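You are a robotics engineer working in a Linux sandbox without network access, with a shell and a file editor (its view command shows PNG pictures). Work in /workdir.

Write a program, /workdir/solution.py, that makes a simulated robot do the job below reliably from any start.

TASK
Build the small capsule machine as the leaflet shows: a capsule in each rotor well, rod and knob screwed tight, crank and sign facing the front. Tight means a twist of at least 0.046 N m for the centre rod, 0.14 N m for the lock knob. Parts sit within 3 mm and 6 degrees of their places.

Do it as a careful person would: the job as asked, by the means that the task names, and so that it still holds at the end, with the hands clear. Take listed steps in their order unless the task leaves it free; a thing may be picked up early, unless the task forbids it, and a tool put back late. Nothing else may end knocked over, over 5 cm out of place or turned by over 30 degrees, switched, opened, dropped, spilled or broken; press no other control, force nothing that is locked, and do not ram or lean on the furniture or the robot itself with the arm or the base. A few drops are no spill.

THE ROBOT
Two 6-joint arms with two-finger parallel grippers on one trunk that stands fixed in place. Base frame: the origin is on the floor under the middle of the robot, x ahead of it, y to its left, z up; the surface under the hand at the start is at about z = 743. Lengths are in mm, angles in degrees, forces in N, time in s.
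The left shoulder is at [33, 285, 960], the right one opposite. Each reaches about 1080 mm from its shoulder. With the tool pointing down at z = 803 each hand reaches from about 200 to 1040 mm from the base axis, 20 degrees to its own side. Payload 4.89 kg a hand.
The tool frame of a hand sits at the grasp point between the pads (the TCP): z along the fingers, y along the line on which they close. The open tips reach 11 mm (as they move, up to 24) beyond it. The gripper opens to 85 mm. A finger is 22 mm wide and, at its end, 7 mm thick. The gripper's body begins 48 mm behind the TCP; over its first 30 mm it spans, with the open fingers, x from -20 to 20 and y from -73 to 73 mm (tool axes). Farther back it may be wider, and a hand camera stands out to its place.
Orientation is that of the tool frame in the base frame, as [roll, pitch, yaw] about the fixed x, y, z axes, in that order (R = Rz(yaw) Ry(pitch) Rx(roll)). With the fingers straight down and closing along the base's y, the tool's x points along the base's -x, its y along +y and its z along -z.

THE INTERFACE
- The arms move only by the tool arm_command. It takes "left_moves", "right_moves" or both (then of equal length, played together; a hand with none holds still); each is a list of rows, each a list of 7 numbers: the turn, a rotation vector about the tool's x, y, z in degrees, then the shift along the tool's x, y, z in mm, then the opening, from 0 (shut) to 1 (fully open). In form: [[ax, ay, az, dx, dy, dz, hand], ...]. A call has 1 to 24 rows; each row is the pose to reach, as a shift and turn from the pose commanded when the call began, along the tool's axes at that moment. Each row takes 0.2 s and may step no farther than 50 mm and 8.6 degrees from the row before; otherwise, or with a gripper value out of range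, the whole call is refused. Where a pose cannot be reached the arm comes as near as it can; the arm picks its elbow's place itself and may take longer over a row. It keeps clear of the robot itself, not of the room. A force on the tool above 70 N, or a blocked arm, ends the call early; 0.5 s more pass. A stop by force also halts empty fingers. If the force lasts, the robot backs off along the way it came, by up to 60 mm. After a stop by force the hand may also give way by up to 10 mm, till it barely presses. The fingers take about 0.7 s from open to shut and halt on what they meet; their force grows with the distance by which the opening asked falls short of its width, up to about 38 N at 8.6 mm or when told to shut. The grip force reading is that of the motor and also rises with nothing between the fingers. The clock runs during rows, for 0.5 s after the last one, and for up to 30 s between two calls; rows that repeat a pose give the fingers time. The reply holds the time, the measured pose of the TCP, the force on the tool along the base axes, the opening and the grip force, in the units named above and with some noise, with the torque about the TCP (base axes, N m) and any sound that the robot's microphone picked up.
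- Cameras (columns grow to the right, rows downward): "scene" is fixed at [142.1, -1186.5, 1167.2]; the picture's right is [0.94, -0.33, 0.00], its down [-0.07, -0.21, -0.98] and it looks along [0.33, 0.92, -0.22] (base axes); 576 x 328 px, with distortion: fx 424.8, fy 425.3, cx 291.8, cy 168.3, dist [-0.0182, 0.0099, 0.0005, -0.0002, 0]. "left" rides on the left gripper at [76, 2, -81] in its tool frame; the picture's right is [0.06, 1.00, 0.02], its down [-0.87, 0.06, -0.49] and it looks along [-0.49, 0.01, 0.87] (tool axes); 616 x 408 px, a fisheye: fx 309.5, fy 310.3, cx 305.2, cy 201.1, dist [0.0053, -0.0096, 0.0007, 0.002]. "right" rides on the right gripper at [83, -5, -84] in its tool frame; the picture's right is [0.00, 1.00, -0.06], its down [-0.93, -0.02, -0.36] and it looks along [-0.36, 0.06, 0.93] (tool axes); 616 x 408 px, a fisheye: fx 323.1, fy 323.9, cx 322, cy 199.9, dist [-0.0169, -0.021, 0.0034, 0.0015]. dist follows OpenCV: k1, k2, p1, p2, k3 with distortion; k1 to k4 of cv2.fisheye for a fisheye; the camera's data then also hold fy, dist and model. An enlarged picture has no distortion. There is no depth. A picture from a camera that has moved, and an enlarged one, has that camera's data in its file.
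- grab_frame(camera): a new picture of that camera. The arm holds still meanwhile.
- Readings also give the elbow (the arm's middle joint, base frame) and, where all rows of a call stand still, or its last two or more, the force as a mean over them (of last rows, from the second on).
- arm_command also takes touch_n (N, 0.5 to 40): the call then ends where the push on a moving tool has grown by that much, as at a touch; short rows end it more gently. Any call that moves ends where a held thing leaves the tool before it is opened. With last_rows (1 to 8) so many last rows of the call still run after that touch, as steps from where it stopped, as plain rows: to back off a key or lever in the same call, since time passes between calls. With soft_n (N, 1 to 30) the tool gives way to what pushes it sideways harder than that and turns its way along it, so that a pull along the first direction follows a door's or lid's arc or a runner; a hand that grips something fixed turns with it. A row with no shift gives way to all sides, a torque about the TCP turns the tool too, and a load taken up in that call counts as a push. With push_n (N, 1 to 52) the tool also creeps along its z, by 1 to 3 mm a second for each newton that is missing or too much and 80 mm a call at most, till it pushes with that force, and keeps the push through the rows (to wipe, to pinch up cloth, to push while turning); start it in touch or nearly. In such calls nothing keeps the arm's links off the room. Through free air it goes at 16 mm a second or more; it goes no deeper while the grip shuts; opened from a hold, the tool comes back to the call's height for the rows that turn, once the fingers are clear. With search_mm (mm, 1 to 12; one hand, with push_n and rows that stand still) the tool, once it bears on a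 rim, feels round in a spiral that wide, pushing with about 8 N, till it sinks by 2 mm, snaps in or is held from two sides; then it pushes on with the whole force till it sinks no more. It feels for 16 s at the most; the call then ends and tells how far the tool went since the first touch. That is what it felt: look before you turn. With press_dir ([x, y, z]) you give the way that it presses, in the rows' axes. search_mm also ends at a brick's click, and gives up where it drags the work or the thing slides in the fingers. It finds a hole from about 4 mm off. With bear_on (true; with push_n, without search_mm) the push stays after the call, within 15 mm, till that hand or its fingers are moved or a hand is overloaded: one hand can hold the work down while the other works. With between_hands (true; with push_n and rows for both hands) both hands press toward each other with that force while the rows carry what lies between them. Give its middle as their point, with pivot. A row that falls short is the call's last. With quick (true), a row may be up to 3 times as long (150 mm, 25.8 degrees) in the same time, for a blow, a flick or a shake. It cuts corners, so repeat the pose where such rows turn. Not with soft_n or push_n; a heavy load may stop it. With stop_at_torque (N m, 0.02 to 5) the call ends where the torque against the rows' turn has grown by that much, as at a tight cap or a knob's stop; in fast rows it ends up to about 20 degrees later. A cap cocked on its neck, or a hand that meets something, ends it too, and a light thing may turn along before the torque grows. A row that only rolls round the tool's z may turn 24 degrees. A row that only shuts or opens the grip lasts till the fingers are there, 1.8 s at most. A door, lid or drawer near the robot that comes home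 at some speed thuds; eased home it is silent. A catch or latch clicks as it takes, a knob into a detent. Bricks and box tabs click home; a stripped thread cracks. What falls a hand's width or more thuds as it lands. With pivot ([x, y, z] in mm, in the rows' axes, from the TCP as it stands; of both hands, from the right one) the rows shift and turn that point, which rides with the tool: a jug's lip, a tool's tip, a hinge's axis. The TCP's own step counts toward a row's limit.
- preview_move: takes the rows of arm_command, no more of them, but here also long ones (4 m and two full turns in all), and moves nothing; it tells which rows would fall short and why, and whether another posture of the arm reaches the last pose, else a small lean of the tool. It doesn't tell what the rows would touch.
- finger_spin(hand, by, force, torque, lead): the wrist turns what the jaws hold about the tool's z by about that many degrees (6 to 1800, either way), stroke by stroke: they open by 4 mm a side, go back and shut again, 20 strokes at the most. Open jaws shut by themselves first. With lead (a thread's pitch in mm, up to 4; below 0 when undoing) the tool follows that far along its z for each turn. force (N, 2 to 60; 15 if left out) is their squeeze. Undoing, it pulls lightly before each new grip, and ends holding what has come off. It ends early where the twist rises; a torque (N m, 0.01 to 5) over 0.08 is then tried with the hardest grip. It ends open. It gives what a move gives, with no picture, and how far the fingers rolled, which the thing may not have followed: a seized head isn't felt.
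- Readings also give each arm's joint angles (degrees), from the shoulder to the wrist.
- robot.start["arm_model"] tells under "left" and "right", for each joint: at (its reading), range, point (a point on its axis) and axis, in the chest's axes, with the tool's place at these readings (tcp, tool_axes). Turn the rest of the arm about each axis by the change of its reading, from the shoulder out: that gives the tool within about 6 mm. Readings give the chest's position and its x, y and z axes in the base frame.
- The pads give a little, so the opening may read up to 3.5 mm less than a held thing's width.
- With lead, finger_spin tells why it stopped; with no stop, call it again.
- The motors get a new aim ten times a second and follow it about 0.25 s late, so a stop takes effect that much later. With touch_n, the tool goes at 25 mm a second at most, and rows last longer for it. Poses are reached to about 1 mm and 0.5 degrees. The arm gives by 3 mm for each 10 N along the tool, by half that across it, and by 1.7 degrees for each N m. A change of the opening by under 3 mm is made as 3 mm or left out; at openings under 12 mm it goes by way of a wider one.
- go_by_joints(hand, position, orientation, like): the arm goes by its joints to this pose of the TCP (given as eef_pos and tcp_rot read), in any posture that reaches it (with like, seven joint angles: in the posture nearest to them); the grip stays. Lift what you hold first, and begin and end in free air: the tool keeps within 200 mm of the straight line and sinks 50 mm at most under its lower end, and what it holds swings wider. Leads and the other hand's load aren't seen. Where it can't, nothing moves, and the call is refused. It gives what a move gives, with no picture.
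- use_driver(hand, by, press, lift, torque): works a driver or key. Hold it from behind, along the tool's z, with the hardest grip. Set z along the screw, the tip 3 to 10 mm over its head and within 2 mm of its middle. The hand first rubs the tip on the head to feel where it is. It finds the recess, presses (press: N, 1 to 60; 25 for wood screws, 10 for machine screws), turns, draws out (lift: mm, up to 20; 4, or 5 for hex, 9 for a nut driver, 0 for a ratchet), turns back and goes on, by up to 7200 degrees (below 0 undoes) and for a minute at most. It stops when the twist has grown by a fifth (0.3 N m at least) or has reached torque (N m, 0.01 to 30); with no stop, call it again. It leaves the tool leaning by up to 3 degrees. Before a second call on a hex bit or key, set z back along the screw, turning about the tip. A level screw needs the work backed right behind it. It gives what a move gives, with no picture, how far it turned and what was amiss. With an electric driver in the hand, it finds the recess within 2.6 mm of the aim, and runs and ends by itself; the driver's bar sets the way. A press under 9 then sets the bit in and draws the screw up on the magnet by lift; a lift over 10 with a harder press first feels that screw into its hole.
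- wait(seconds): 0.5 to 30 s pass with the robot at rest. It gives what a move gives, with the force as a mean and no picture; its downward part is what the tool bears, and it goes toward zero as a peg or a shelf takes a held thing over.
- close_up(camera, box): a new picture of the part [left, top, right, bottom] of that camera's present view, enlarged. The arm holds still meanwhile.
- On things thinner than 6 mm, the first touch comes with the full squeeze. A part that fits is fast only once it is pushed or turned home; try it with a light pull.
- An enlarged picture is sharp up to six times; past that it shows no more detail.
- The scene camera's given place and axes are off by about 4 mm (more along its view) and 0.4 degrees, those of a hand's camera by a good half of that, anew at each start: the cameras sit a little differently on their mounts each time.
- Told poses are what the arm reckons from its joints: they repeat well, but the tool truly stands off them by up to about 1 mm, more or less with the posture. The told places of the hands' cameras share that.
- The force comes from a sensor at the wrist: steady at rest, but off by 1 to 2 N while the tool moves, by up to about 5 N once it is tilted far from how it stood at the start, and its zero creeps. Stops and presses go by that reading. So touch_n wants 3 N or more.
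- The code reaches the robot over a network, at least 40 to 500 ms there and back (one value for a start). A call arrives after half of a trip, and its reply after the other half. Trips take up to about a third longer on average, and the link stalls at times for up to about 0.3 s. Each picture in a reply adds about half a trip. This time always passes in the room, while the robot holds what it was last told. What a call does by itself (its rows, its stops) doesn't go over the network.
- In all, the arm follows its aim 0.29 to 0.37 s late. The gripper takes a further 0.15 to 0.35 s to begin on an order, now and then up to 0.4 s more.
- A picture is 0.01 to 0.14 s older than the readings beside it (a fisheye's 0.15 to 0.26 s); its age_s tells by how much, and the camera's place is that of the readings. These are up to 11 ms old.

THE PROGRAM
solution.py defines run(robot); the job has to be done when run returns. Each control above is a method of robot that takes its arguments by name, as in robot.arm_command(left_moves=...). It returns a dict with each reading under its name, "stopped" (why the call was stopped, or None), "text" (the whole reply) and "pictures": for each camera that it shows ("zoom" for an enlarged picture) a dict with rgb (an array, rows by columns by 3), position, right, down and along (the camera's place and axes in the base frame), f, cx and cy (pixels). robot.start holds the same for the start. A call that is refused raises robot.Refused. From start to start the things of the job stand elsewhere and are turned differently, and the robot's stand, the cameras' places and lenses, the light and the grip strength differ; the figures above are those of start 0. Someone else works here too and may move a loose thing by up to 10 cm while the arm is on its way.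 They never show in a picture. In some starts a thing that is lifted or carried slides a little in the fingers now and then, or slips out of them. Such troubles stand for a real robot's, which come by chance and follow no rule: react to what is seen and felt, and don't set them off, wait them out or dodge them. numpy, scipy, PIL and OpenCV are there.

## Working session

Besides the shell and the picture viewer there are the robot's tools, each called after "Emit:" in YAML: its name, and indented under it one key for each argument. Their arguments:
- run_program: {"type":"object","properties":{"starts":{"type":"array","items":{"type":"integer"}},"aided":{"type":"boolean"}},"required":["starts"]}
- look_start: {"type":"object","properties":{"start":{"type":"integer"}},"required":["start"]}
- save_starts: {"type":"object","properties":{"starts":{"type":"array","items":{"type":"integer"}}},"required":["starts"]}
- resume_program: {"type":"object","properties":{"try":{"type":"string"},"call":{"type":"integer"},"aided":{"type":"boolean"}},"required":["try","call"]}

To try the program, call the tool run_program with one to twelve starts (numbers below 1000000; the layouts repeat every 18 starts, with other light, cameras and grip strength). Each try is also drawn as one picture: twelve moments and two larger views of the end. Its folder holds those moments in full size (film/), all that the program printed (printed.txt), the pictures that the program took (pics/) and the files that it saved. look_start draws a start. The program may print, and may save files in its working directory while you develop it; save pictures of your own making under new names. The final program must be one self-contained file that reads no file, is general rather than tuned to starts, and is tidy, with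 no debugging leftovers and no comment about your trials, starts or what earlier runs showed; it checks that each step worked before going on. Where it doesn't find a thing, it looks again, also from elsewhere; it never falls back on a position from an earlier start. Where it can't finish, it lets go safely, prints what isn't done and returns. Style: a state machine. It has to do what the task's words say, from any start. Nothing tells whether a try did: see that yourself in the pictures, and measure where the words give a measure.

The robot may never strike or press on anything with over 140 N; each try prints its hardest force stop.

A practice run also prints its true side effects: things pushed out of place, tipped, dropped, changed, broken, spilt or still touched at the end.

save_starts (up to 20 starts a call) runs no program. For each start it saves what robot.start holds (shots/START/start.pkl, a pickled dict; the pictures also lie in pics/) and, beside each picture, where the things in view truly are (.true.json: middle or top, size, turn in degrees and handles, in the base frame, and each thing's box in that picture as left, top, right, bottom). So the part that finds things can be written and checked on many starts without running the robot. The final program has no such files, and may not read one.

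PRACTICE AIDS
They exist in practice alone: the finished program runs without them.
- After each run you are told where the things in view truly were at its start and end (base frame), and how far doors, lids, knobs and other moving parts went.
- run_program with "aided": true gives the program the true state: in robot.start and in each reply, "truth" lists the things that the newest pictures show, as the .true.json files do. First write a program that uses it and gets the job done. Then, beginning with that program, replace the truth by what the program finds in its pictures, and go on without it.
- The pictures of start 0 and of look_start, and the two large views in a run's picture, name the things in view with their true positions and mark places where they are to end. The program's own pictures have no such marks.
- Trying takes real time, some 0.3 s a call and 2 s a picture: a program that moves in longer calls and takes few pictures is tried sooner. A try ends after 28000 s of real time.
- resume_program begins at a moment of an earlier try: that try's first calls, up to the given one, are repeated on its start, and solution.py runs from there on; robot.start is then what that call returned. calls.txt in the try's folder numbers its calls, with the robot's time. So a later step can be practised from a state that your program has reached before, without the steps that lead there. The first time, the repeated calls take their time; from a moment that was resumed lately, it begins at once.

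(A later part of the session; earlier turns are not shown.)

```bash
cd /workdir && cat src/a_geom.py src/b_parts.py
```

```text
import collections
import contextlib
import copy
import enum
import functools
import itertools
from dataclasses import dataclass, field, replace

import cv2
import numpy as np
from scipy.spatial import KDTree
from scipy.spatial.transform import Rotation

HANDS = ("left", "right")
X, Y, Z = np.eye(3)


# ---------------------------------------------------------------- poses (4 x 4, mm, degrees)

def pose(position=(0, 0, 0), axes=None):
    result = np.eye(4)
    result[:3, 3] = position
    if axes is not None:
        result[:3, :3] = axes
    return result


def shift(x=0.0, y=0.0, z=0.0):
    return pose((x, y, z))


def turn(axis, angle):
    return pose(axes=cv2.Rodrigues(np.radians(angle) * np.asarray(axis, float))[0])


def twist(six):
    """The pose of a shift (first three numbers) and a rotation vector (last three)."""
    return pose(six[:3]) @ turn(six[3:6], 1.0)


def rotation_vector(frame):
    return Rotation.from_matrix(frame[:3, :3]).as_rotvec(degrees=True)


def inverse(frame):
    axes = frame[:3, :3].T
    return pose(-axes @ frame[:3, 3], axes)


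def carry(frame, points):
    return np.asarray(points, float) @ frame[:3, :3].T + frame[:3, 3]


def length(vectors):
    return np.linalg.norm(vectors, axis=-1)


def unit(vectors):
    return vectors / np.maximum(length(vectors), 1e-9)[..., None]


def heading(vector):
    return float(np.degrees(np.arctan2(vector[1], vector[0])))


def wrap(angle):
    return (angle + 180.0) % 360.0 - 180.0


def apart(a, b):
    """The distance and the angle between two poses."""
    step = inverse(a) @ b
    return float(length(step[:3, 3])), float(length(rotation_vector(step)))


def blend(a, b, share):
    step = inverse(a) @ b
    return a @ twist(share * np.r_[step[:3, 3], rotation_vector(step)])


# ---------------------------------------------------------------- solids

EDGE_STEP = 2.0


def line_samples(a, b):
    count = max(2, int(length(b - a) / EDGE_STEP + 0.37))
    share = (np.arange(count)[:, None] + 0.75) / (count + 0.5)
    return a + share * (b - a), np.tile(unit(b - a), (count, 1))


def ring(count, first=X, second=Y):
    angles = np.linspace(0, 2 * np.pi, count, endpoint=False)
    return np.outer(np.cos(angles), first) + np.outer(np.sin(angles), second)


def slab_span(origin, direction, low, high):
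    direction = np.where(np.abs(direction) < 1e-9, 1e-9, direction)
    a, b = (low - origin) / direction, (high - origin) / direction
    return np.minimum(a, b), np.maximum(a, b)


def round_span(origin, direction, radius):
    a = np.maximum((direction ** 2).sum(-1), 1e-12)
    b = (origin * direction).sum(-1)
    gap = b * b - a * ((origin ** 2).sum(-1) - radius ** 2)
    root = np.sqrt(np.maximum(gap, 0))
    return np.where(gap > 0, (-b - root) / a, np.inf), np.where(gap > 0, (-b + root) / a, -np.inf)


class Solid:
    """A convex solid with convex holes. Its creases are rows of point, tangent and a face normal."""

    holes = ()

    def minus(self, *holes):
        self.holes = holes
        return self

    def creases(self):
        return np.zeros((0, 9))

    def outline(self, eye):
        return np.zeros((0, 6))


class Block(Solid):
    def __init__(self, xs, ys, zs):
        spans = [sorted(s) if np.ndim(s) else (-s / 2, s / 2) for s in (xs, ys, zs)]
        self.low, self.high = np.array(spans, float).T

    def distance(self, points):
        out = np.maximum(self.low - points, points - self.high)
        return length(np.maximum(out, 0)) + np.minimum(out.max(-1), 0)

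    def span(self, origin, direction, grow):
        near, far = slab_span(origin, direction, self.low - grow, self.high + grow)
        return near.max(-1), far.min(-1)

    def skin(self, step):
        ticks = [np.linspace(a, b, 2 + int((b - a) / step)) for a, b in zip(self.low, self.high)]
        points = np.stack(np.meshgrid(*ticks), -1).reshape(-1, 3)
        return points[self.distance(points) > -0.01]

    def creases(self):
        rows = []
        for axis, u, v in itertools.product(range(3), (self.low, self.high), (self.low, self.high)):
            i, j = (axis + 1) % 3, (axis + 2) % 3
            a, b = self.low.copy(), self.high.copy()
            a[i] = b[i] = u[i]
            a[j] = b[j] = v[j]
            points, tangents = line_samples(a, b)
            rows.append(np.c_[points, tangents, np.tile(np.eye(3)[i], (len(points), 1))])
        return np.vstack(rows)


class Disc(Solid):
    def __init__(self, diameter, ends, at=(0, 0, 0), axis=2):
        self.radius, self.ends = diameter / 2, sorted(ends)
        self.at, self.axis = np.array(at, float), np.eye(3)[axis]
        self.across = 1 - self.axis
        self.low = self.at + self.axis * self.ends[0] - self.across * self.radius
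        self.high = self.at + self.axis * self.ends[1] + self.across * self.radius

    def distance(self, points):
        along = points @ self.axis
        out = np.stack([length((points - self.at) * self.across) - self.radius,
                        np.maximum(self.ends[0] - along, along - self.ends[1])], -1)
        return length(np.maximum(out, 0)) + np.minimum(out.max(-1), 0)

    def span(self, origin, direction, grow):
        a = round_span((origin - self.at) * self.across, direction * self.across, self.radius + grow)
        b = slab_span(origin @ self.axis, direction @ self.axis, self.ends[0] - grow, self.ends[1] + grow)
        return np.maximum(a[0], b[0]), np.minimum(a[1], b[1])

    def spokes(self, count):
        return ring(int(count), np.roll(self.axis, 1), np.roll(self.axis, 2))

    def skin(self, step):
        rings = [(self.radius, h) for h in np.linspace(*self.ends, 2 + int(np.ptp(self.ends) / step))]
        rings += itertools.product(np.arange(step / 2, self.radius, step), self.ends)
        return np.vstack([self.at + self.axis * h + r * self.spokes(4 + 6 * r / step) for r, h in rings])

    def creases(self):
        out = self.spokes(max(24, 2 * np.pi * self.radius / EDGE_STEP))
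        return np.vstack([np.c_[self.at + self.axis * end + self.radius * out, np.cross(self.axis, out), out]
                          for end in self.ends])

    def outline(self, eye):
        toward = (eye - self.at) * self.across
        ratio = self.radius / max(length(toward), 1e-6)
        if ratio > 0.9 or self.ends[1] - self.ends[0] < 5:
            return np.zeros((0, 6))
        side = np.cross(self.axis, unit(toward)) * np.sqrt(1 - ratio ** 2)
        feet = [self.at + self.radius * (unit(toward) * ratio + sign * side) for sign in (-1, 1)]
        return np.vstack([np.hstack(line_samples(*(foot + self.axis * end for end in self.ends))) for foot in feet])


class Ball(Solid):
    def __init__(self, diameter, at):
        self.radius, self.at = diameter / 2, np.array(at, float)
        self.low, self.high = self.at - self.radius, self.at + self.radius

    def distance(self, points):
        return length(points - self.at) - self.radius

    def span(self, origin, direction, grow):
        return round_span(origin - self.at, direction, self.radius + grow)

    def skin(self, step):
        return self.at + self.radius * unit(Block(*[1.5 * self.radius] * 3).skin(step))

    def outline(self, eye):
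        toward, ratio = unit(eye - self.at), min(0.9, self.radius / length(eye - self.at))
        side = unit(np.cross(toward, (1.0, 0.3, 0.01)))
        out = ring(48, side, np.cross(toward, side))
        return np.c_[self.at + self.radius * (toward * ratio + out * np.sqrt(1 - ratio ** 2)), np.cross(toward, out)]


class Dome(Ball):
    """A low bulge that shows no edge."""

    outline = Solid.outline


class Shape:
    """A union of solids; it tells which of its edges a camera sees."""

    def __init__(self, *solids, clear=False):
        self.solids, self.clear = solids, clear
        self.low = np.min([s.low for s in solids], 0)
        self.high = np.max([s.high for s in solids], 0)
        self.middle = (self.low + self.high) / 2
        self.radius = length(self.high - self.low) / 2

    def skin(self):
        step = 6.0 if self.radius < 200 else 15.0
        points = np.vstack([piece.skin(step) for s in self.solids for piece in (s, *s.holes)])
        near = [self.distance(points + offset) < 0 for offset in itertools.product((-0.3, 0.3), repeat=3)]
        return points[np.any(near, 0) & ~np.all(near, 0)]

    def creases(self):
        rows = np.vstack([piece.creases() for s in self.solids for piece in (s, *s.holes)])
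        points, first, second = rows[:, :3], rows[:, 6:], np.cross(rows[:, 3:6], rows[:, 6:])
        filled = sum(self.distance(points + a * first + b * second) < 0 for a in (-0.2, 0.2) for b in (-0.2, 0.2))
        return rows[filled % 2 == 1, :6]

    def distance(self, points):
        return np.min([np.max([s.distance(points)] + [-h.distance(points) for h in s.holes], 0)
                       for s in self.solids], 0)

    def hides(self, points, eye):
        direction, reach = unit(eye - points), length(eye - points)
        hidden = np.zeros(len(points), bool)
        for solid in () if self.clear else self.solids:
            near, far = solid.span(points, direction, -0.1)
            near, far = np.maximum(near, 0), np.minimum(far, reach)
            met = far > near
            for hole in solid.holes if met.any() else ():
                a, b = hole.span(points, direction, 0.1)
                met &= (a > near) | (b < far)
            hidden |= met
        return hidden

    def all_edges(self, eye):
        return np.vstack([self.creases] + [s.outline(eye) for s in self.solids])

    def edges(self, eye):
        rows = self.all_edges(eye)
        return rows[~self.hides(rows[:, :3], eye)]


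class Wireframe:
    """A shape's edges as a screen: it hides the points that show close to them."""

    def __init__(self, shape):
        self.shape, self.middle, self.radius = shape, shape.middle, shape.radius + 5

    def hides(self, points, eye):
        rays = KDTree(unit(self.shape.edges(eye)[:, :3] - eye))
        return rays.query(unit(points - eye))[0] * length(points - eye) < 3.5


@dataclass(eq=False)
class Body:
    """A shape at a pose and a size in the base frame."""

    shape: Shape
    pose: np.ndarray
    scale: float = 1.0
    name: str = ""

    def moved(self, new_pose):
        return replace(self, pose=new_pose)

    def world(self, points):
        return carry(self.pose, np.asarray(points) * self.scale)

    def local(self, points):
        return carry(inverse(self.pose), points) / self.scale

    @property
    def middle(self):
        return self.world(self.shape.middle)

    @property
    def radius(self):
        return self.shape.radius * self.scale

    @property
    def tilt(self):
        return heading((self.pose[2, 2], self.pose[2, 1]))

    @property
    def bottom(self):
        return self.skin[:, 2].min()

    @property
    def skin(self):
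        return self.world(self.shape.skin)

    def distance(self, points, limit=60.0):
        """The least distance to any of the points, up to the limit."""
        points = self.local(points)
        points = points[((points > self.shape.low - limit) & (points < self.shape.high + limit)).all(1)]
        return min(limit, self.shape.distance(points).min() * self.scale) if len(points) else limit

    def hides(self, points, eye):
        return self.shape.hides(self.local(points), self.local(eye))


# ---------------------------------------------------------------- the kit
# Sizes are nominal: the kit's common scale is measured. In every part's frame z is up and -y is the front.

@dataclass(frozen=True, eq=False)
class Grasp:
    """The pose of the finger tips in a part's frame, the width between the pads and a cost."""

    tips: np.ndarray
    width: float
    cost: float

    def hold(self, scale):
        """The part's pose in the tool frame."""
        tips = pose(self.tips[:3, 3] * scale, self.tips[:3, :3])
        return shift(z=tip_reach(self.width * scale)) @ inverse(tips)


def pinches(centre, closing, width, depth, leans=(0,), turns=(0,), tilt=0, cost=0.0):
    """Grasps from above on a part that is tilted about its x, leaning about the closing line, repeated round its z."""
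    grasps = []
    for lean, sign, angle in itertools.product(leans, (1, -1), turns):
        along, across = -(turn(closing, lean) @ turn(X, -tilt))[:3, 2], sign * closing
        tips = pose(np.array(centre) + along * depth, np.c_[np.cross(across, along), across, along])
        grasps.append(Grasp(turn(Z, angle) @ tips, width, cost + abs(lean) / 10))
    return grasps


ROUND = range(0, 180, 30)
SQUARE = (0, 90, 180, 270)
DECK = 85.0
WELLS = 31.0 * ring(4)


def bored(diameter, ends, bore):
    return Disc(diameter, ends).minus(Disc(bore, ends))


SHAPES = {
    "housing": Shape(
        Block(116, 116, (DECK, 91)).minus(Block(107.1, 107.1, (DECK, 91))),
        Block(115, 115, (3, DECK)).minus(Block(58.4, (-57.5, -6), (6, 33))),
        Block(14, 14, (DECK, 101.2)), Disc(5.8, (101.2, 112)), Block(66, (-65.6, -57.5), (33, 36)),
        *[Block((28.8 * side, 33 * side), (-65.6, -57.5), (36, 78.5)) for side in (-1, 1)],
        *[Block((23 * side, 28.8 * side), (-65.6, -62.8), (36, 78.5)) for side in (-1, 1)]),
    "plate": Shape(Block(56, (-4, 0), (1.5, 52)), Disc(36, (-8, -4), (0, 0, 30), axis=1),
                   Block(32, (-21.5, -8), (26, 34))),
    "scoop": Shape(Block(56, 68, (0, 24)).minus(Block(50, 62, (3, 24)))),
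    "rotor": Shape(Disc(98, (0, 12)).minus(Block(14.6, 14.6, (0, 12)), *[Disc(29.8, (0, 12), at) for at in WELLS]),
                   Disc(26, (12, 30)).minus(Block(14.6, 14.6, (12, 30)))),
    "rod": Shape(Disc(12, (0, 80.7)), Disc(6, (80.7, 92.7))),
    "capsule": Shape(Ball(28, (0, 0, 14))),
    "guard": Shape(bored(47.7, (0, 4), 13), bored(21.9, (4, 20), 13)),
    "hopper": Shape(Block(106.1, 106.1, (0, 85.2)).minus(Block(100.1, 100.1, (0, 85.2))), clear=True),
    "cover": Shape(Block(112.2, 112.2, (6, 10)).minus(Disc(13, (6, 10))), bored(26, (10, 22), 13),
                   Block(99, 99, (0, 6)).minus(Block(93, 93, (0, 6))),
                   Block(68.2, (36.5, 47.5), (10, 20)).minus(Block(60.8, (40.1, 43.9), (10, 20)))),
    "knob": Shape(Disc(29, (0, 18.5)).minus(Disc(6.2, (0, 10))), Dome(8, (0, 0, 17))),
    "sign": Shape(Block(60, 3.1, (0, 50))),
    "sign holder": Shape(Block(170, 60, (0, 16)).minus(Block((9, 71), 4.5, (4, 16)), Block((-71, -9), 4.5, (4, 16)))),
    "capsule holder": Shape(Block(205, 50, (0, 16))),
    "leaflet": Shape(Block(430, 4, (0, 305))),
}

# How many there are of each loose thing, the easiest to find first.
KIT = {"cover": 1, "rotor": 1, "scoop": 1, "guard": 1, "capsule holder": 1, "sign holder": 1, "capsule": 4, "knob": 1,
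       "hopper": 1, "plate": 1, "sign": 1, "rod": 1}


@dataclass(frozen=True)
class Colour:
    """A range of hues and strengths of View.tint."""

    hue: float
    leeway: float
    least: float
    most: float


TEAL, WHITE, PRINTED = Colour(178, 25, 35, 200), Colour(0, 180, 0, 14), Colour(0, 180, 35, 200)
COLOURS = {"housing": TEAL, "cover": TEAL, "knob": WHITE, "scoop": Colour(-52, 25, 55, 200),
           "rotor": Colour(-84, 14, 50, 200), "guard": Colour(68, 25, 30, 200), "capsule": Colour(-130, 35, 15, 70)}

# The turns at which a part has much the same outline, and the coloured patches that tell them apart.
LOOK_ALIKE = {"housing": SQUARE, "cover": SQUARE, "plate": SQUARE, "scoop": (0, 90), "sign": SQUARE,
              "rod": (0, 180)}
PATCHES = {"housing": [(Block((24 * side, 32 * side), (-66, -65.8), (38, 77)), WHITE) for side in (-1, 1)]
           + [(Block((29.5 * side, 32.5 * side), (-65, -59), (78.6, 78.8)), WHITE) for side in (-1, 1)],
           "cover": [(Block(62, (37.5, 46.5), (20.1, 20.3)), WHITE)],
           "sign": [(Block(46, (-1.9, -1.7), (20, 44)), PRINTED), (Block(46, (1.7, 1.9), (20, 44)), WHITE)]}

# How parts lie on the table, as tilts about their x: the usual one first, and those that look alike in pairs.
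EITHER_FACE = (0, 180)
TILTS = {"plate": [(53, 134), (90,), (-90,)], "scoop": [EITHER_FACE], "rotor": [EITHER_FACE], "rod": [(90,), (0,)],
         "guard": [EITHER_FACE, (129,)], "hopper": [(0,), (90,)], "cover": [EITHER_FACE],
         "knob": [EITHER_FACE, (90,)], "sign": [(90, -90)]}

# The level tops on which a part may land, and the places of parts in their holders.
TOPS = {"capsule holder": 16, "sign holder": 16, "housing": DECK, "rotor": 12, "cover": 10}
HOLDERS = {"capsule": ("capsule holder", [(way * x, 0, 8) for x in (44, 6, -32, -70) for way in (1, -1)]),
           "rod": ("capsule holder", [(-82, 0, 4), (82, 0, 4)]), "sign": ("sign holder", [(-42, 0, 4), (42, 0, 4)])}

ASLANT = (-20, 20)
GRASPS = {
    "housing": pinches((0, 0, 95), X, 14, 6, turns=(0, 90)),
    "plate": [*pinches((0, -4, 43), Y, 8, 6), *pinches((0, -2, 44), X, 56, 7, (0, -15, -30, -53, -75), cost=2),
              *pinches((0, -2, 13), X, 56, 6, (0, -22, -44), tilt=90, cost=6),
              *pinches((0, -17, 30), X, 32, 7, tilt=-90, cost=6)],
    "scoop": [*pinches((0, -25, 16), X, 56, 6, (20, 30), (0, 180)), *pinches((0, 0, 16), X, 56, 8, cost=4),
              *pinches((0, 0, 16), Y, 68, 8, (0, *ASLANT), cost=4),
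              *pinches((0, 16, 6), X, 56, 5, (0, *ASLANT), (0, 180), tilt=180)],
    "rotor": [*pinches((0, 0, 23), X, 26, 8, turns=ROUND), *pinches((0, 0, 24), X, 26, 6, ASLANT, ROUND),
              *pinches((45, 0, 5), X, 8.5, 4, turns=SQUARE, tilt=180)],
    "rod": [*pinches((0, 0, 64), X, 12, 12, turns=ROUND), *pinches((0, 0, 18), X, 12, 5.5, tilt=90),
            *pinches((0, 0, 18), X, 12, 2, ASLANT, tilt=90)],
    "capsule": [*pinches((0, 0, 14), X, 28, 4.5, turns=range(0, 180, 15)),
                *pinches((0, 0, 14), X, 28, 4.5, (*ASLANT, -40, 40), ROUND)],
    "guard": [*pinches((0, 0, 15), X, 22, 6, turns=ROUND), *pinches((0, 0, 15), X, 22, 5, ASLANT, ROUND),
              *pinches((0, 0, 2), X, 47.7, 5, turns=ROUND, tilt=180),
              *pinches((0, 0, 2), X, 47.7, 5, (0, *ASLANT), tilt=129)],
    "hopper": pinches((0, 51.55, 73), Y, 3, 13, (0, *ASLANT, -40, 40), SQUARE),
    "cover": [*pinches((0, 0, 17), X, 26, 5, turns=ROUND), *pinches((0, 0, 19), X, 26, 3.5, ASLANT, ROUND),
              *pinches((0, 48, 3), Y, 3, 1.9, turns=SQUARE, tilt=180)],
    "knob": [*pinches((0, 0, 11), X, 29, 7, turns=ROUND), *pinches((0, 0, 12), X, 29, 6, ASLANT, ROUND),
             *pinches((0, 0, 4), X, 29, 4, turns=ROUND, tilt=180),
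             *pinches((0, 0, 2), X, 29, 6, (0, *ASLANT), tilt=90)],
    "sign": [*pinches((0, 0, 42), Y, 3, 9, (0, *ASLANT)),
             *[grasp for tilt in (90, -90) for off in (0, 11, -11, 22, -22)
               for grasp in pinches((0, 0, 14 + off / 2), X, 60, 1.0, tilt=tilt, cost=abs(off) / 10)
               + pinches((off * 0.8, 0, 25), Z, 50, 1.0, tilt=tilt, cost=2 + abs(off) / 10)]],
}


@dataclass(frozen=True)
class Step:
    """One part of the leaflet: its seat on the part under it, and its way there (offsets from the seat)."""

    part: str
    base: str
    seats: tuple
    turns: tuple
    way: tuple
    spare: float = 0.0  # how far short of the way's end the fingers may let go
    torque: float = 0.0  # the least twist that counts as tight, N m


ANY_TURN = tuple(range(0, 360, 15))
STEPS = (
    Step("plate", "housing", ((0, -58.3, 36),), (0,), ((0, -1.5, 65), (0, -1.5, 47), (0, 0, 44), (0, 0, 20)), spare=8),
    Step("scoop", "housing", ((0, -41.2, 6),), (0, 180), ((0, -86, 5), (0, -56, 1.3), (0, -8, 1.3)), spare=10),
    Step("rotor", "housing", ((0, 0, DECK),), SQUARE, ((0, 0, 38), (0, 0, 22), (0, 0, 0))),
    Step("rod", "housing", ((0, 0, 103),), ANY_TURN, ((0, 0, 22), (0, 0, 15), (0, 0, 5)), torque=0.046),
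    *[Step("capsule", "rotor", tuple(WELLS), ANY_TURN, ((0, 0, 40), (0, 0, 20), (0, 0, 4)), spare=4)] * 4,
    Step("guard", "housing", ((0, 0, 115),), ANY_TURN, ((0, 0, 92), (0, 0, 85), (0, 0, 3)), spare=6),
    Step("hopper", "housing", ((0, 0, DECK),), SQUARE, ((0, 0, 125), (0, 0, 16), (0, 0, 9), (0, 0, 0))),
    Step("cover", "hopper", ((0, 0, 79.2),), (0,), ((0, 0, 42), (0, 0, 30), (0, 0, 0))),
    Step("knob", "housing", ((0, 0, 186.5),), ANY_TURN, ((0, 0, 21), (0, 0, 14), (0, 0, 5)), torque=0.14),
    Step("sign", "cover", ((0, 42, 10),), (0,), ((0, 0, 22), (0, 0, 13), (0, 0, 0))),
)
```

```bash
cd /workdir && cat src/c_arm.py src/d_vision.py
```

```text
# ---------------------------------------------------------------- the arms

FULL_WIDTH = 85.0
ROLL_LIMIT = 166.0
POINTING_DOWN = turn(Y, 180)


def tip_reach(width):
    """How far the finger tips stand beyond the TCP at an opening."""
    return min(23.8, np.sqrt(57.0 ** 2 - (width / 2 - 5) ** 2) - 32.0)


@functools.lru_cache(maxsize=None)
def hand_shape(width, lens):
    """The gripper with its camera and brackets, in the tool frame."""
    half, tip, (x, y, z) = width / 2, tip_reach(width), lens
    solids = [Block(40, 140, (-95, -48)), Disc(76, (-200, -95)), Block((-58, -30), 40, (-120, -82)),
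              Block((x - 14, x + 25), (y - 20, y + 20), (z - 35, z - 1)), Block((36, x), 16, (-125, z - 12))]
    for side in (-1, 1):
        for across, inner, outer, back, front in ((22, half, half + 8, 38, 0), (16, half + 8, half + 14, 38, 5),
                                                  (36, half, half + 34, 58, 38),
                                                  (38, min(half, 9), half / 2 + 54, 76, 58)):
            solids.append(Block(across, (side * inner, side * outer), (tip - back, tip - front)))
    return Shape(*solids)


def beads(a, b, radius):
    count = 2 + int(length(b - a) / 35)
    return np.c_[np.linspace(a, b, count), np.full(count, radius)]


class Hand:
    """One arm: its readings, the pose it was last sent to, its reach and the room it takes up."""

    def __init__(self, name, start, picture):
        self.name, self.other = name, None
        self.load, self.hold, self.least_width = None, np.eye(4), 0.0
        self.read(start)
        self.rest()
        self.opening = self.width
        self.lens = Lens(picture)
        self.told_mount = inverse(self.pose) @ camera_pose(picture)
        self.mount_error = np.eye(4)

        model, chest = start["arm_model"][name], pose(start["chest position"], np.array(start["chest axes"]).T)
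        points, axes = carry(chest, model["point"]), np.array(model["axis"]) @ chest[:3, :3].T
        tool = chest @ pose(model["tcp"], np.array(model["tool_axes"]).T)
        self.base = points[0]
        self.hand_length = (tool[:3, 3] - points[5]) @ tool[:3, 2]
        wrist = tool[:3, 3] - self.hand_length * tool[:3, 2]
        self.offset = (wrist - self.base) @ axes[1]
        self.upper, self.fore, self.neck = (length(np.cross(b - a, axes[1])) for a, b in
                                            ((points[1], points[3]), (points[3], points[4]), (points[4], wrist)))

    def read(self, reply):
        axes = Rotation.from_euler("xyz", reply[self.name + "_tcp_rot"], degrees=True).as_matrix()
        self.pose = pose(reply[self.name + "_eef_pos"], axes)
        self.width = float(np.clip(reply[self.name + "_gripper_width"], 0, FULL_WIDTH))
        self.force = np.array(reply[self.name + "_ft_force"])
        self.torque = np.array(reply[self.name + "_ft_torque"])
        if self.load is not None:
            self.load.pose = self.pose @ self.hold

    def take(self, load, hold):
        self.load, self.hold, self.least_width = load, hold, max(1.0, self.width - 3.5)

    def rest(self):
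        """The robot has chosen the commanded pose itself: it is about where the tool stands."""
        self.aim, self.arrivals = self.pose, 1

    def arrive(self, goal):
        """The joints stop a little off their aim, now this way and now that: the mean tells the aim."""
        self.arrivals = 1 if apart(goal, self.pose)[0] > 1.5 else min(self.arrivals + 1, 6)
        self.aim = blend(goal, self.pose, 1 / self.arrivals) if length(self.force) < 8 else goal

    @property
    def mount(self):
        return self.told_mount @ self.mount_error

    def body(self, tool=None, width=None):
        shape = hand_shape(round(self.width if width is None else width), tuple(np.round(self.told_mount[:3, 3])))
        return Body(shape, self.pose if tool is None else tool)

    def wrist_axes(self, tool):
        """The wrist's centre, the normal of the arm's plane and the way from the forearm's end to the wrist."""
        wrist = tool[:3, 3] - self.hand_length * tool[:3, 2]
        out = wrist - self.base
        angle = np.arctan2(out[1], out[0]) - np.arcsin(np.clip(self.offset / length(out[:2]), -1, 1))
        normal = np.array([-np.sin(angle), np.cos(angle), 0.0])
        return wrist, normal, unit(np.cross(tool[:3, 2], normal))

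    def roll(self, tool):
        """The last joint's angle: zero with the camera under the forearm."""
        back = -self.wrist_axes(tool)[2]
        return -heading((back @ tool[:3, 0], back @ tool[:3, 1]))

    def rolled(self, tool, roll):
        return tool @ turn(Z, roll - self.roll(tool))

    def stretch(self, tool):
        wrist, _, neck = self.wrist_axes(tool)
        return length(wrist - self.neck * neck - self.base) / (self.upper + self.fore)

    def reaches(self, tool, reserve=0.0):
        wrist, normal, _ = self.wrist_axes(tool)
        return (0.255 + 0.003 * reserve < self.stretch(tool) < 0.985 - 0.001 * reserve
                and length((wrist - self.base)[:2]) > 225 + 3 * reserve
                and abs(tool[:3, 2] @ normal) < 0.9 and abs(self.roll(tool)) < ROLL_LIMIT - reserve)

    def links(self, tool=None):
        """Balls (x, y, z, radius) that cover the upper arm, the forearm and the wrist."""
        tool = self.pose if tool is None else tool
        wrist, normal, neck = self.wrist_axes(tool)
        knuckle, side = wrist - self.neck * neck, self.offset * normal
        end = knuckle - side
        span, along = length(end - self.base), unit(end - self.base)
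        reach = (span ** 2 + self.upper ** 2 - self.fore ** 2) / (2 * span)
        elbow = self.base + along * reach + np.cross(along, normal) * np.sqrt(max(self.upper ** 2 - reach ** 2, 0))
        return (beads(self.base + side, elbow + side, 68), beads(elbow, end, 52),
                np.vstack([beads(end - 0.1 * side, knuckle, 50), beads(knuckle - 15 * neck, wrist, 48),
                           beads(wrist - 20 * tool[:3, 2], wrist + 50 * tool[:3, 2], 46)]))

    def looking(self, target, distance, azimuth, dip):
        """The tool pose at which the camera looks at the target along an azimuth, dipping below the level."""
        slant = np.degrees(np.arctan2(-self.mount[0, 2], self.mount[2, 2]))
        tool = turn(Z, azimuth) @ turn(Y, dip + slant - 90) @ POINTING_DOWN
        camera = tool @ self.mount
        return pose(target - distance * camera[:3, 2] - camera[:3, 3]) @ tool

    def path(self, start, goal, step=45.0, turn_step=8.0):
        """Poses along a straight line, rolling the way round that the last joint allows."""
        tilt = np.cross(start[:3, 2], goal[:3, 2])
        angle = np.degrees(np.arctan2(length(tilt), start[:3, 2] @ goal[:3, 2]))
        rolls = self.roll(start), self.roll(goal)
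        count = 1
        while True:
            poses = [self.rolled(pose(start[:3, 3] + share * (goal[:3, 3] - start[:3, 3]),
                                      (turn(unit(tilt), share * angle) @ start)[:3, :3]),
                                 rolls[0] + share * (rolls[1] - rolls[0]))
                     for share in np.arange(1, count + 1) / count]
            worst = np.max([apart(a, b) for a, b in zip([start] + poses, poses)] / np.array([step, turn_step]))
            worst = max(worst, abs(rolls[1] - rolls[0]) / count / 90)
            if worst <= 1 or count > 200:
                return poses
            count = int(np.ceil(count * worst))


class Trouble(Exception):
    """A step cannot go on as planned."""


class Rig:
    """The robot's controls, in terms of poses in the base frame."""

    def __init__(self, robot):
        self.robot = robot
        self.hands = [Hand(name, robot.start, robot.start["pictures"][name]) for name in HANDS]
        self.hands[1].other, self.hands[0].other = self.hands

    def call(self, control, **arguments):
        try:
            reply = getattr(self.robot, control)(**arguments)
        except self.robot.Refused as refusal:
            raise Trouble(f"{control} was refused: {refusal}") from refusal
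        for hand in self.hands:
            if hand.name + "_eef_pos" in reply:
                hand.read(reply)
        return reply

    def follow(self, hand, poses, **options):
        """Play the poses as rows; the result is why the robot stopped early, or None."""
        for first in range(0, len(poses), 24):
            steps = [inverse(hand.aim) @ goal for goal in poses[first:first + 24]]
            rows = [[*map(float, (*rotation_vector(s), *s[:3, 3], hand.opening / FULL_WIDTH))] for s in steps]
            reply = self.call("arm_command", **{hand.name + "_moves": rows}, **options)
            if hand.load is not None and hand.width < hand.least_width:
                lost, hand.load = hand.load, None
                hand.rest()
                raise Trouble(f"the {lost.name} slipped out of the fingers")
            if reply["stopped"] or "push_n" in options:
                hand.rest()
                return reply["stopped"]
            hand.aim = hand.aim @ steps[-1]
        hand.arrive(poses[-1])
        return None

    def slide(self, hand, *goals, step=40.0, settle=2, **options):
        starts = (hand.aim, *goals)
        poses = [p for a, b in zip(starts, goals) for p in hand.path(a, b, step)]
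        return self.follow(hand, poses + [goals[-1]] * settle, **options)

    def feel(self, hand, *goals, step=4.0, force=4.0):
        """Move slowly, and stop at a touch."""
        return self.slide(hand, *goals, step=step, settle=1, touch_n=force)

    def set_jaws(self, hand, width):
        hand.opening = float(np.clip(width, 0, FULL_WIDTH))
        self.follow(hand, [hand.aim])

    def frame(self, hand):
        picture = self.call("grab_frame", camera=hand.name)["pictures"][hand.name]
        return View(picture, hand, self.hands)

    def close_up(self, hand, centre, radius):
        """An enlarged picture of a ball of space."""
        whole = hand.lens
        local = carry(inverse(hand.pose @ hand.mount), centre)
        half = float(np.clip(whole.f[0] * np.arctan2(radius, length(local)), whole.size[0] / 12, 200))
        u, v = np.clip(whole.pixels(local), half, whole.size - half)
        box = [int(u - half), int(v - half), int(u + half), int(v + half)]
        return View(self.call("close_up", camera=hand.name, box=box)["pictures"]["zoom"], hand, self.hands)


# ---------------------------------------------------------------- pictures

def camera_pose(picture):
    axes = np.array([picture["right"], picture["down"], picture["along"]], float).T
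    return pose(picture["position"], Rotation.from_matrix(axes).as_matrix())


class Lens:
    def __init__(self, picture):
        self.f = np.array([picture["f"], picture.get("fy", picture["f"])])
        self.centre = np.array([picture["cx"], picture["cy"]])
        self.size = np.array(picture["rgb"].shape[1::-1])
        self.fisheye = picture["dist"] if picture.get("model") == "fisheye" else None

    def pixels(self, local):
        if self.fisheye is None:
            return self.centre + self.f * local[..., :2] / np.maximum(local[..., 2:], 1.0)
        off = np.maximum(np.hypot(local[..., 0], local[..., 1]), 1e-9)
        angle = np.arctan2(off, local[..., 2])
        bent = angle * np.polyval([*self.fisheye[::-1], 1.0], angle ** 2)
        return self.centre + self.f * local[..., :2] * (bent / off)[..., None]


EDGE_BINS = 12


def slope_products(image):
    du, dv = (cv2.Scharr(image, cv2.CV_32F, *order, scale=1 / 32) for order in ((1, 0), (0, 1)))
    return [cv2.transform(product, np.ones((1, 3))) for product in (du * du, dv * dv, du * dv)]


class View:
    """A picture from a hand's camera, with the grippers as they stood."""

    def __init__(self, picture, hand, hands):
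        self.rgb, self.lens, self.hand = picture["rgb"], Lens(picture), hand
        self.pose = camera_pose(picture) @ hand.mount_error
        fingers = Shape(hand.body().shape.solids[0], *hand.body().shape.solids[5:])
        self.screens = [Body(fingers, hand.pose)] + [h.body() for h in hands if h is not hand]
        self.edge_maps = {}

    @property
    def eye(self):
        return self.pose[:3, 3]

    def pixels(self, points):
        return self.lens.pixels(carry(inverse(self.pose), points))

    def grain(self, point):
        """Millimetres to a pixel at a point."""
        return length(point - self.eye) / self.lens.f[0]

    def shows(self, points, screens=()):
        pixels = self.pixels(points)
        shown = ((pixels > 3) & (pixels < self.lens.size - 4)).all(-1)
        if self.lens.fisheye is not None:
            shown &= length(pixels - self.lens.centre) < 0.48 * self.lens.size[0]
        rays = unit(points - self.eye)
        for screen in dict.fromkeys((*self.screens, *screens)):
            if (length(np.cross(rays[shown], screen.middle - self.eye)) < screen.radius).any():
                shown[shown] = ~screen.hides(points[shown], self.eye)
        return shown

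    def edges(self, body, screens=()):
        """The body's edge points that show, with their tangents, in the body's frame."""
        rows = body.shape.edges(body.local(self.eye))
        return rows[self.shows(body.world(rows[:, :3]), [s for s in screens if s is not body])]

    def normals(self, points, tangents):
        along = self.pixels(points + 0.1 * tangents) - self.pixels(points)
        return unit(np.c_[-along[:, 1], along[:, 0]])

    def clear(self):
        """One at the pixels that lie in the lens's circle and show no gripper, zero elsewhere."""
        mask = np.zeros(self.rgb.shape[:2], np.float32)
        cv2.circle(mask, tuple(map(int, self.lens.centre)), int(0.49 * self.lens.size[0]), 1, -1)
        for screen in self.screens:
            for solid in screen.shape.solids:
                cv2.fillConvexPoly(mask, cv2.convexHull(np.int32(self.pixels(screen.world(solid.skin(20))))), 0)
        return cv2.erode(mask, np.ones((9, 9)), borderValue=0)

    @property
    def tones(self):
        """The picture on a scale on which an edge is about as strong in shade as in light."""
        return 100 * np.log(self.rgb.astype(np.float32) + 25)

    def smooth(self):
        return cv2.GaussianBlur(self.tones, (0, 0), 0.9)

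    def tint(self):
        """Red and blue against green at each pixel, with the colour cast taken out."""
        tint = self.smooth[..., [0, 2]] - self.smooth[..., [1]]
        bright, white = tint[::3, ::3][self.rgb[::3, ::3].min(-1) > 90], np.zeros(2)
        for _ in range(4):
            near = length(bright - white) < 11
            white = bright[near].mean(0) if near.sum() > 50 else white
        return (tint - white).astype(np.float32)

    def noise(self):
        blurred = cv2.blur(self.smooth, (1, 5))
        return max(0.3, float(np.median(length(blurred[:, 1:] - blurred[:, :-1]))))

    def nearest_edges(self, pixels, normals, reach):
        """Across each point, the offset in pixels to the likeliest edge, and how clear that edge is."""
        offsets = np.arange(-reach - 1, reach + 1.01, 0.5)
        profile = 0
        for aside in range(-2, 3):
            at = (pixels + aside * normals[:, ::-1] * (1, -1))[:, None] + offsets[:, None] * normals[:, None]
            profile = profile + cv2.remap(self.smooth, at.astype(np.float32), None, cv2.INTER_LINEAR,
                                          borderMode=cv2.BORDER_REPLICATE) / 5
        slope = length(profile[:, 2:] - profile[:, :-2]) / self.noise
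        before, here, after, offsets = slope[:, :-2], slope[:, 1:-1], slope[:, 2:], offsets[2:-2]
        merit = ((here >= before) & (here > after)) * here / (here + 10) * np.exp(-(offsets / reach) ** 2)
        best = np.arange(len(pixels)), merit.argmax(1)
        between = 0.5 * (before[best] - after[best]) / np.minimum(before[best] - 2 * here[best] + after[best], -1e-6)
        clarity = np.clip((here[best] - 2) / 3, 0, 1) * (merit[best] > 0)
        return offsets[best[1]] + 0.5 * np.clip(between, -0.5, 0.5), clarity

    def edge_map(self, shrink, spread):
        """For each direction, how well each pixel of the shrunken picture suits an edge across it, in percent."""
        if (shrink, spread) not in self.edge_maps:
            small = cv2.resize(self.tones, None, fx=1 / shrink, fy=1 / shrink, interpolation=cv2.INTER_AREA)
            uu, vv, uv = slope_products(cv2.GaussianBlur(small, (0, 0), 0.6))
            direction, power = 0.5 * np.arctan2(2 * uv, uu - vv), uu + vv
            strength = power / (power + max(6.0, 5 * np.median(power)))
            maps = [strength * np.cos(direction - np.float32(np.pi * i / EDGE_BINS)) ** 12 for i in range(EDGE_BINS)]
            if spread:
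                patch = cv2.getStructuringElement(cv2.MORPH_ELLIPSE, (2 * spread + 1,) * 2)
                maps = [cv2.dilate(m, patch) for m in maps]
            maps = np.array([cv2.GaussianBlur(m, (0, 0), 0.7 + 0.3 * spread) for m in maps])
            self.edge_maps[shrink, spread] = np.rint(100 * (maps - 0.6 * maps.mean(0))).astype(np.int8)
        return self.edge_maps[shrink, spread]


def lookup(image, pixels, *layer):
    rows, columns = image.shape[-2:]
    u, v = np.moveaxis(np.rint(pixels).astype(int), -1, 0)
    return image[(*layer, np.clip(v, 0, rows - 1), np.clip(u, 0, columns - 1))]


def thinned(rows, count):
    return rows[np.linspace(0, len(rows) - 1, min(count, len(rows))).astype(int)]


def edge_support(views, body, offsets, tolerance, screens=()):
    """How well the pictures bear out the body's edges at each of the offsets, within a tolerance in mm."""
    total, weight = np.zeros(len(offsets)), 0.2
    for view in views:
        rows = view.edges(body, screens)
        if len(rows) < 12:
            continue
        slack = tolerance / view.grain(body.middle)
        shrink = int(np.clip(slack / 1.5, 1, 4))
        share, rows = min(1.0, len(rows) / (2 * body.radius)), thinned(rows, 90)
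        points = body.world(rows[:, :3])
        normals = view.normals(points, rows[:, 3:] @ body.pose[:3, :3].T)
        bins = np.rint(np.arctan2(normals[:, 1], normals[:, 0]) / np.pi * EDGE_BINS).astype(int) % EDGE_BINS
        pixels = (view.pixels(points + offsets[:, None]) + 0.5) / shrink - 0.5
        total += share * lookup(view.edge_map(shrink, int(np.clip(slack / shrink - 0.5, 0, 3))), pixels, bins).mean(1)
        weight += share
    return total / weight / 100


def grid(reach, step, first=X, second=Y):
    ticks = np.arange(-round(reach / step), round(reach / step) + 1) * step
    return np.array([a * first + b * second for a in ticks for b in ticks if np.hypot(a, b) <= reach + 0.1])


def about(point, rotation):
    return pose(point) @ rotation @ pose(-point)


# ---------------------------------------------------------------- fitting shapes to pictures

class Freedom:
    """A small unknown motion that some bodies and views share.

    The spread is that of three shifts, three turns and the scale; each member has a frame in which they count.
    """

    def __init__(self, frames, spread):
        self.frames, self.spread, self.value = frames, spread, np.zeros(7)

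    def stiffness(self):
        return np.maximum(np.r_[self.spread, np.zeros(7 - len(self.spread))], 1e-4) ** -2.0

    def move_to(self, value):
        step = twist(value) @ inverse(twist(self.value))
        for member, frame in self.frames.items():
            member.pose = frame @ step @ inverse(frame) @ member.pose
            if isinstance(member, Body) and len(self.spread) == 7:
                member.scale *= 1 + value[6] - self.value[6]
        self.value = value


def free(body, spread, riders=()):
    return Freedom(dict.fromkeys((body, *riders), pose(body.middle)), spread)


FINE = (2.5, 1.6, 1.0, 0.6, 0.5)


def fit(views, bodies, freedoms, screens=(), reaches=FINE):
    """Use the freedoms to lay the bodies' edges on those in the pictures; gives the share of edges found."""
    prior = np.concatenate([f.stiffness() for f in freedoms])

    def measure(view, body, rows, reach):
        points = body.world(rows[:, :3])
        pixels, normals = view.pixels(points), view.normals(points, rows[:, 3:] @ body.pose[:3, :3].T)
        grain = view.grain(body.middle)
        window = max(2.0, reach / grain)
        offsets, clarity = view.nearest_edges(pixels, normals, window)
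        gain = np.stack([((view.pixels(points + 0.01 * axis) - pixels) * normals).sum(1) / 0.01
                         for axis in (X, Y, Z)], 1)
        jacobian = np.zeros((len(points), len(freedoms), 7))
        for (i, freedom), (member, sign) in itertools.product(enumerate(freedoms), ((body, 1), (view, -1))):
            if member in freedom.frames:
                axes, lever = freedom.frames[member][:3, :3], points - freedom.frames[member][:3, 3]
                growth = (gain * (points - body.pose[:3, 3])).sum(1) * (len(freedom.spread) == 7)
                jacobian[:, i] += sign * np.c_[gain @ axes, np.radians(np.cross(lever, gain) @ axes), growth]
        error = np.hypot(0.7, 0.25 / grain)
        return np.c_[offsets / error, clarity, np.full(len(points), 0.3 * window / error),
                     jacobian.reshape(len(points), -1) / error]

    for round_, reach in enumerate(reaches):
        if round_ in (0, 2):
            shown = [(view, body, view.edges(body, (*bodies, *screens))) for view in views for body in bodies]
        table = [measure(view, body, rows, reach) for view, body, rows in shown if len(rows)]
        if not table:
            return 0.0
        table = np.vstack(table)
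        (offsets, clarity, softness), jacobian = table[:, :3].T, table[:, 3:]
        values = np.concatenate([f.value for f in freedoms])
        change = np.zeros(len(values))
        for _ in range(8):
            weights = clarity / (1 + ((offsets - jacobian @ change) / softness) ** 2) ** 2
            change = np.linalg.solve(jacobian.T @ (jacobian * weights[:, None]) + np.diag(prior),
                                     jacobian.T @ (weights * offsets) - prior * values)
        for freedom, value in zip(freedoms, (values + change).reshape(-1, 7)):
            freedom.move_to(value)
    found = (clarity > 0.3) & (np.abs(offsets - jacobian @ change) < 1.7 * softness)
    return found.sum() / max(20, len(found))


def search(views, bodies, freedom, guesses, offsets, screens=(), tolerance=1.2, tries=3, may_stay=False):
    """Fit from the most promising guesses for a freedom, each at its best offset; gives the share found."""
    sign, trials, results = 1 if bodies[0] in freedom.frames else -1, [], []
    axes = next(iter(freedom.frames.values()))[:3, :3]
    for guess in guesses:
        freedom.move_to(np.r_[guess, np.zeros(7 - len(guess))])
        support = sum(body.radius * edge_support(views, body, offsets, tolerance, screens) for body in bodies)
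        trials.append((support.max(), freedom.value + np.r_[sign * offsets[support.argmax()] @ axes, 0, 0, 0, 0]))
    starts = [value for _, value in sorted(trials, key=lambda trial: -trial[0])[:tries]]
    for value in [np.zeros(7)] * may_stay + starts:
        freedom.move_to(value)
        found = fit(views, bodies, [freedom], screens, np.geomspace(1.5 * tolerance, 0.5, 5))
        results.append((found * (1 if value.any() else 1.1), freedom.value))
    share, value = max(results, key=lambda result: result[0])
    freedom.move_to(value)
    return share


def turns_about(axis, angles):
    return [np.r_[0, 0, 0, angle * axis] for angle in angles]


def lock_on(view, bodies, centre, screens, reach, ranges, angles):
    """Shift and turn a view till it agrees with the bodies; gives that freedom and the share found."""
    freedom = Freedom({view: pose(centre)}, (9, 9, 9, 0.3, 0.3, 9))
    guesses = [np.r_[farther * unit(view.eye - centre), 0, 0, angle] for farther in ranges for angle in angles]
    return freedom, search([view], bodies, freedom, guesses, grid(reach, 1.0, *view.pose[:3, :2].T), screens, tries=4)
```

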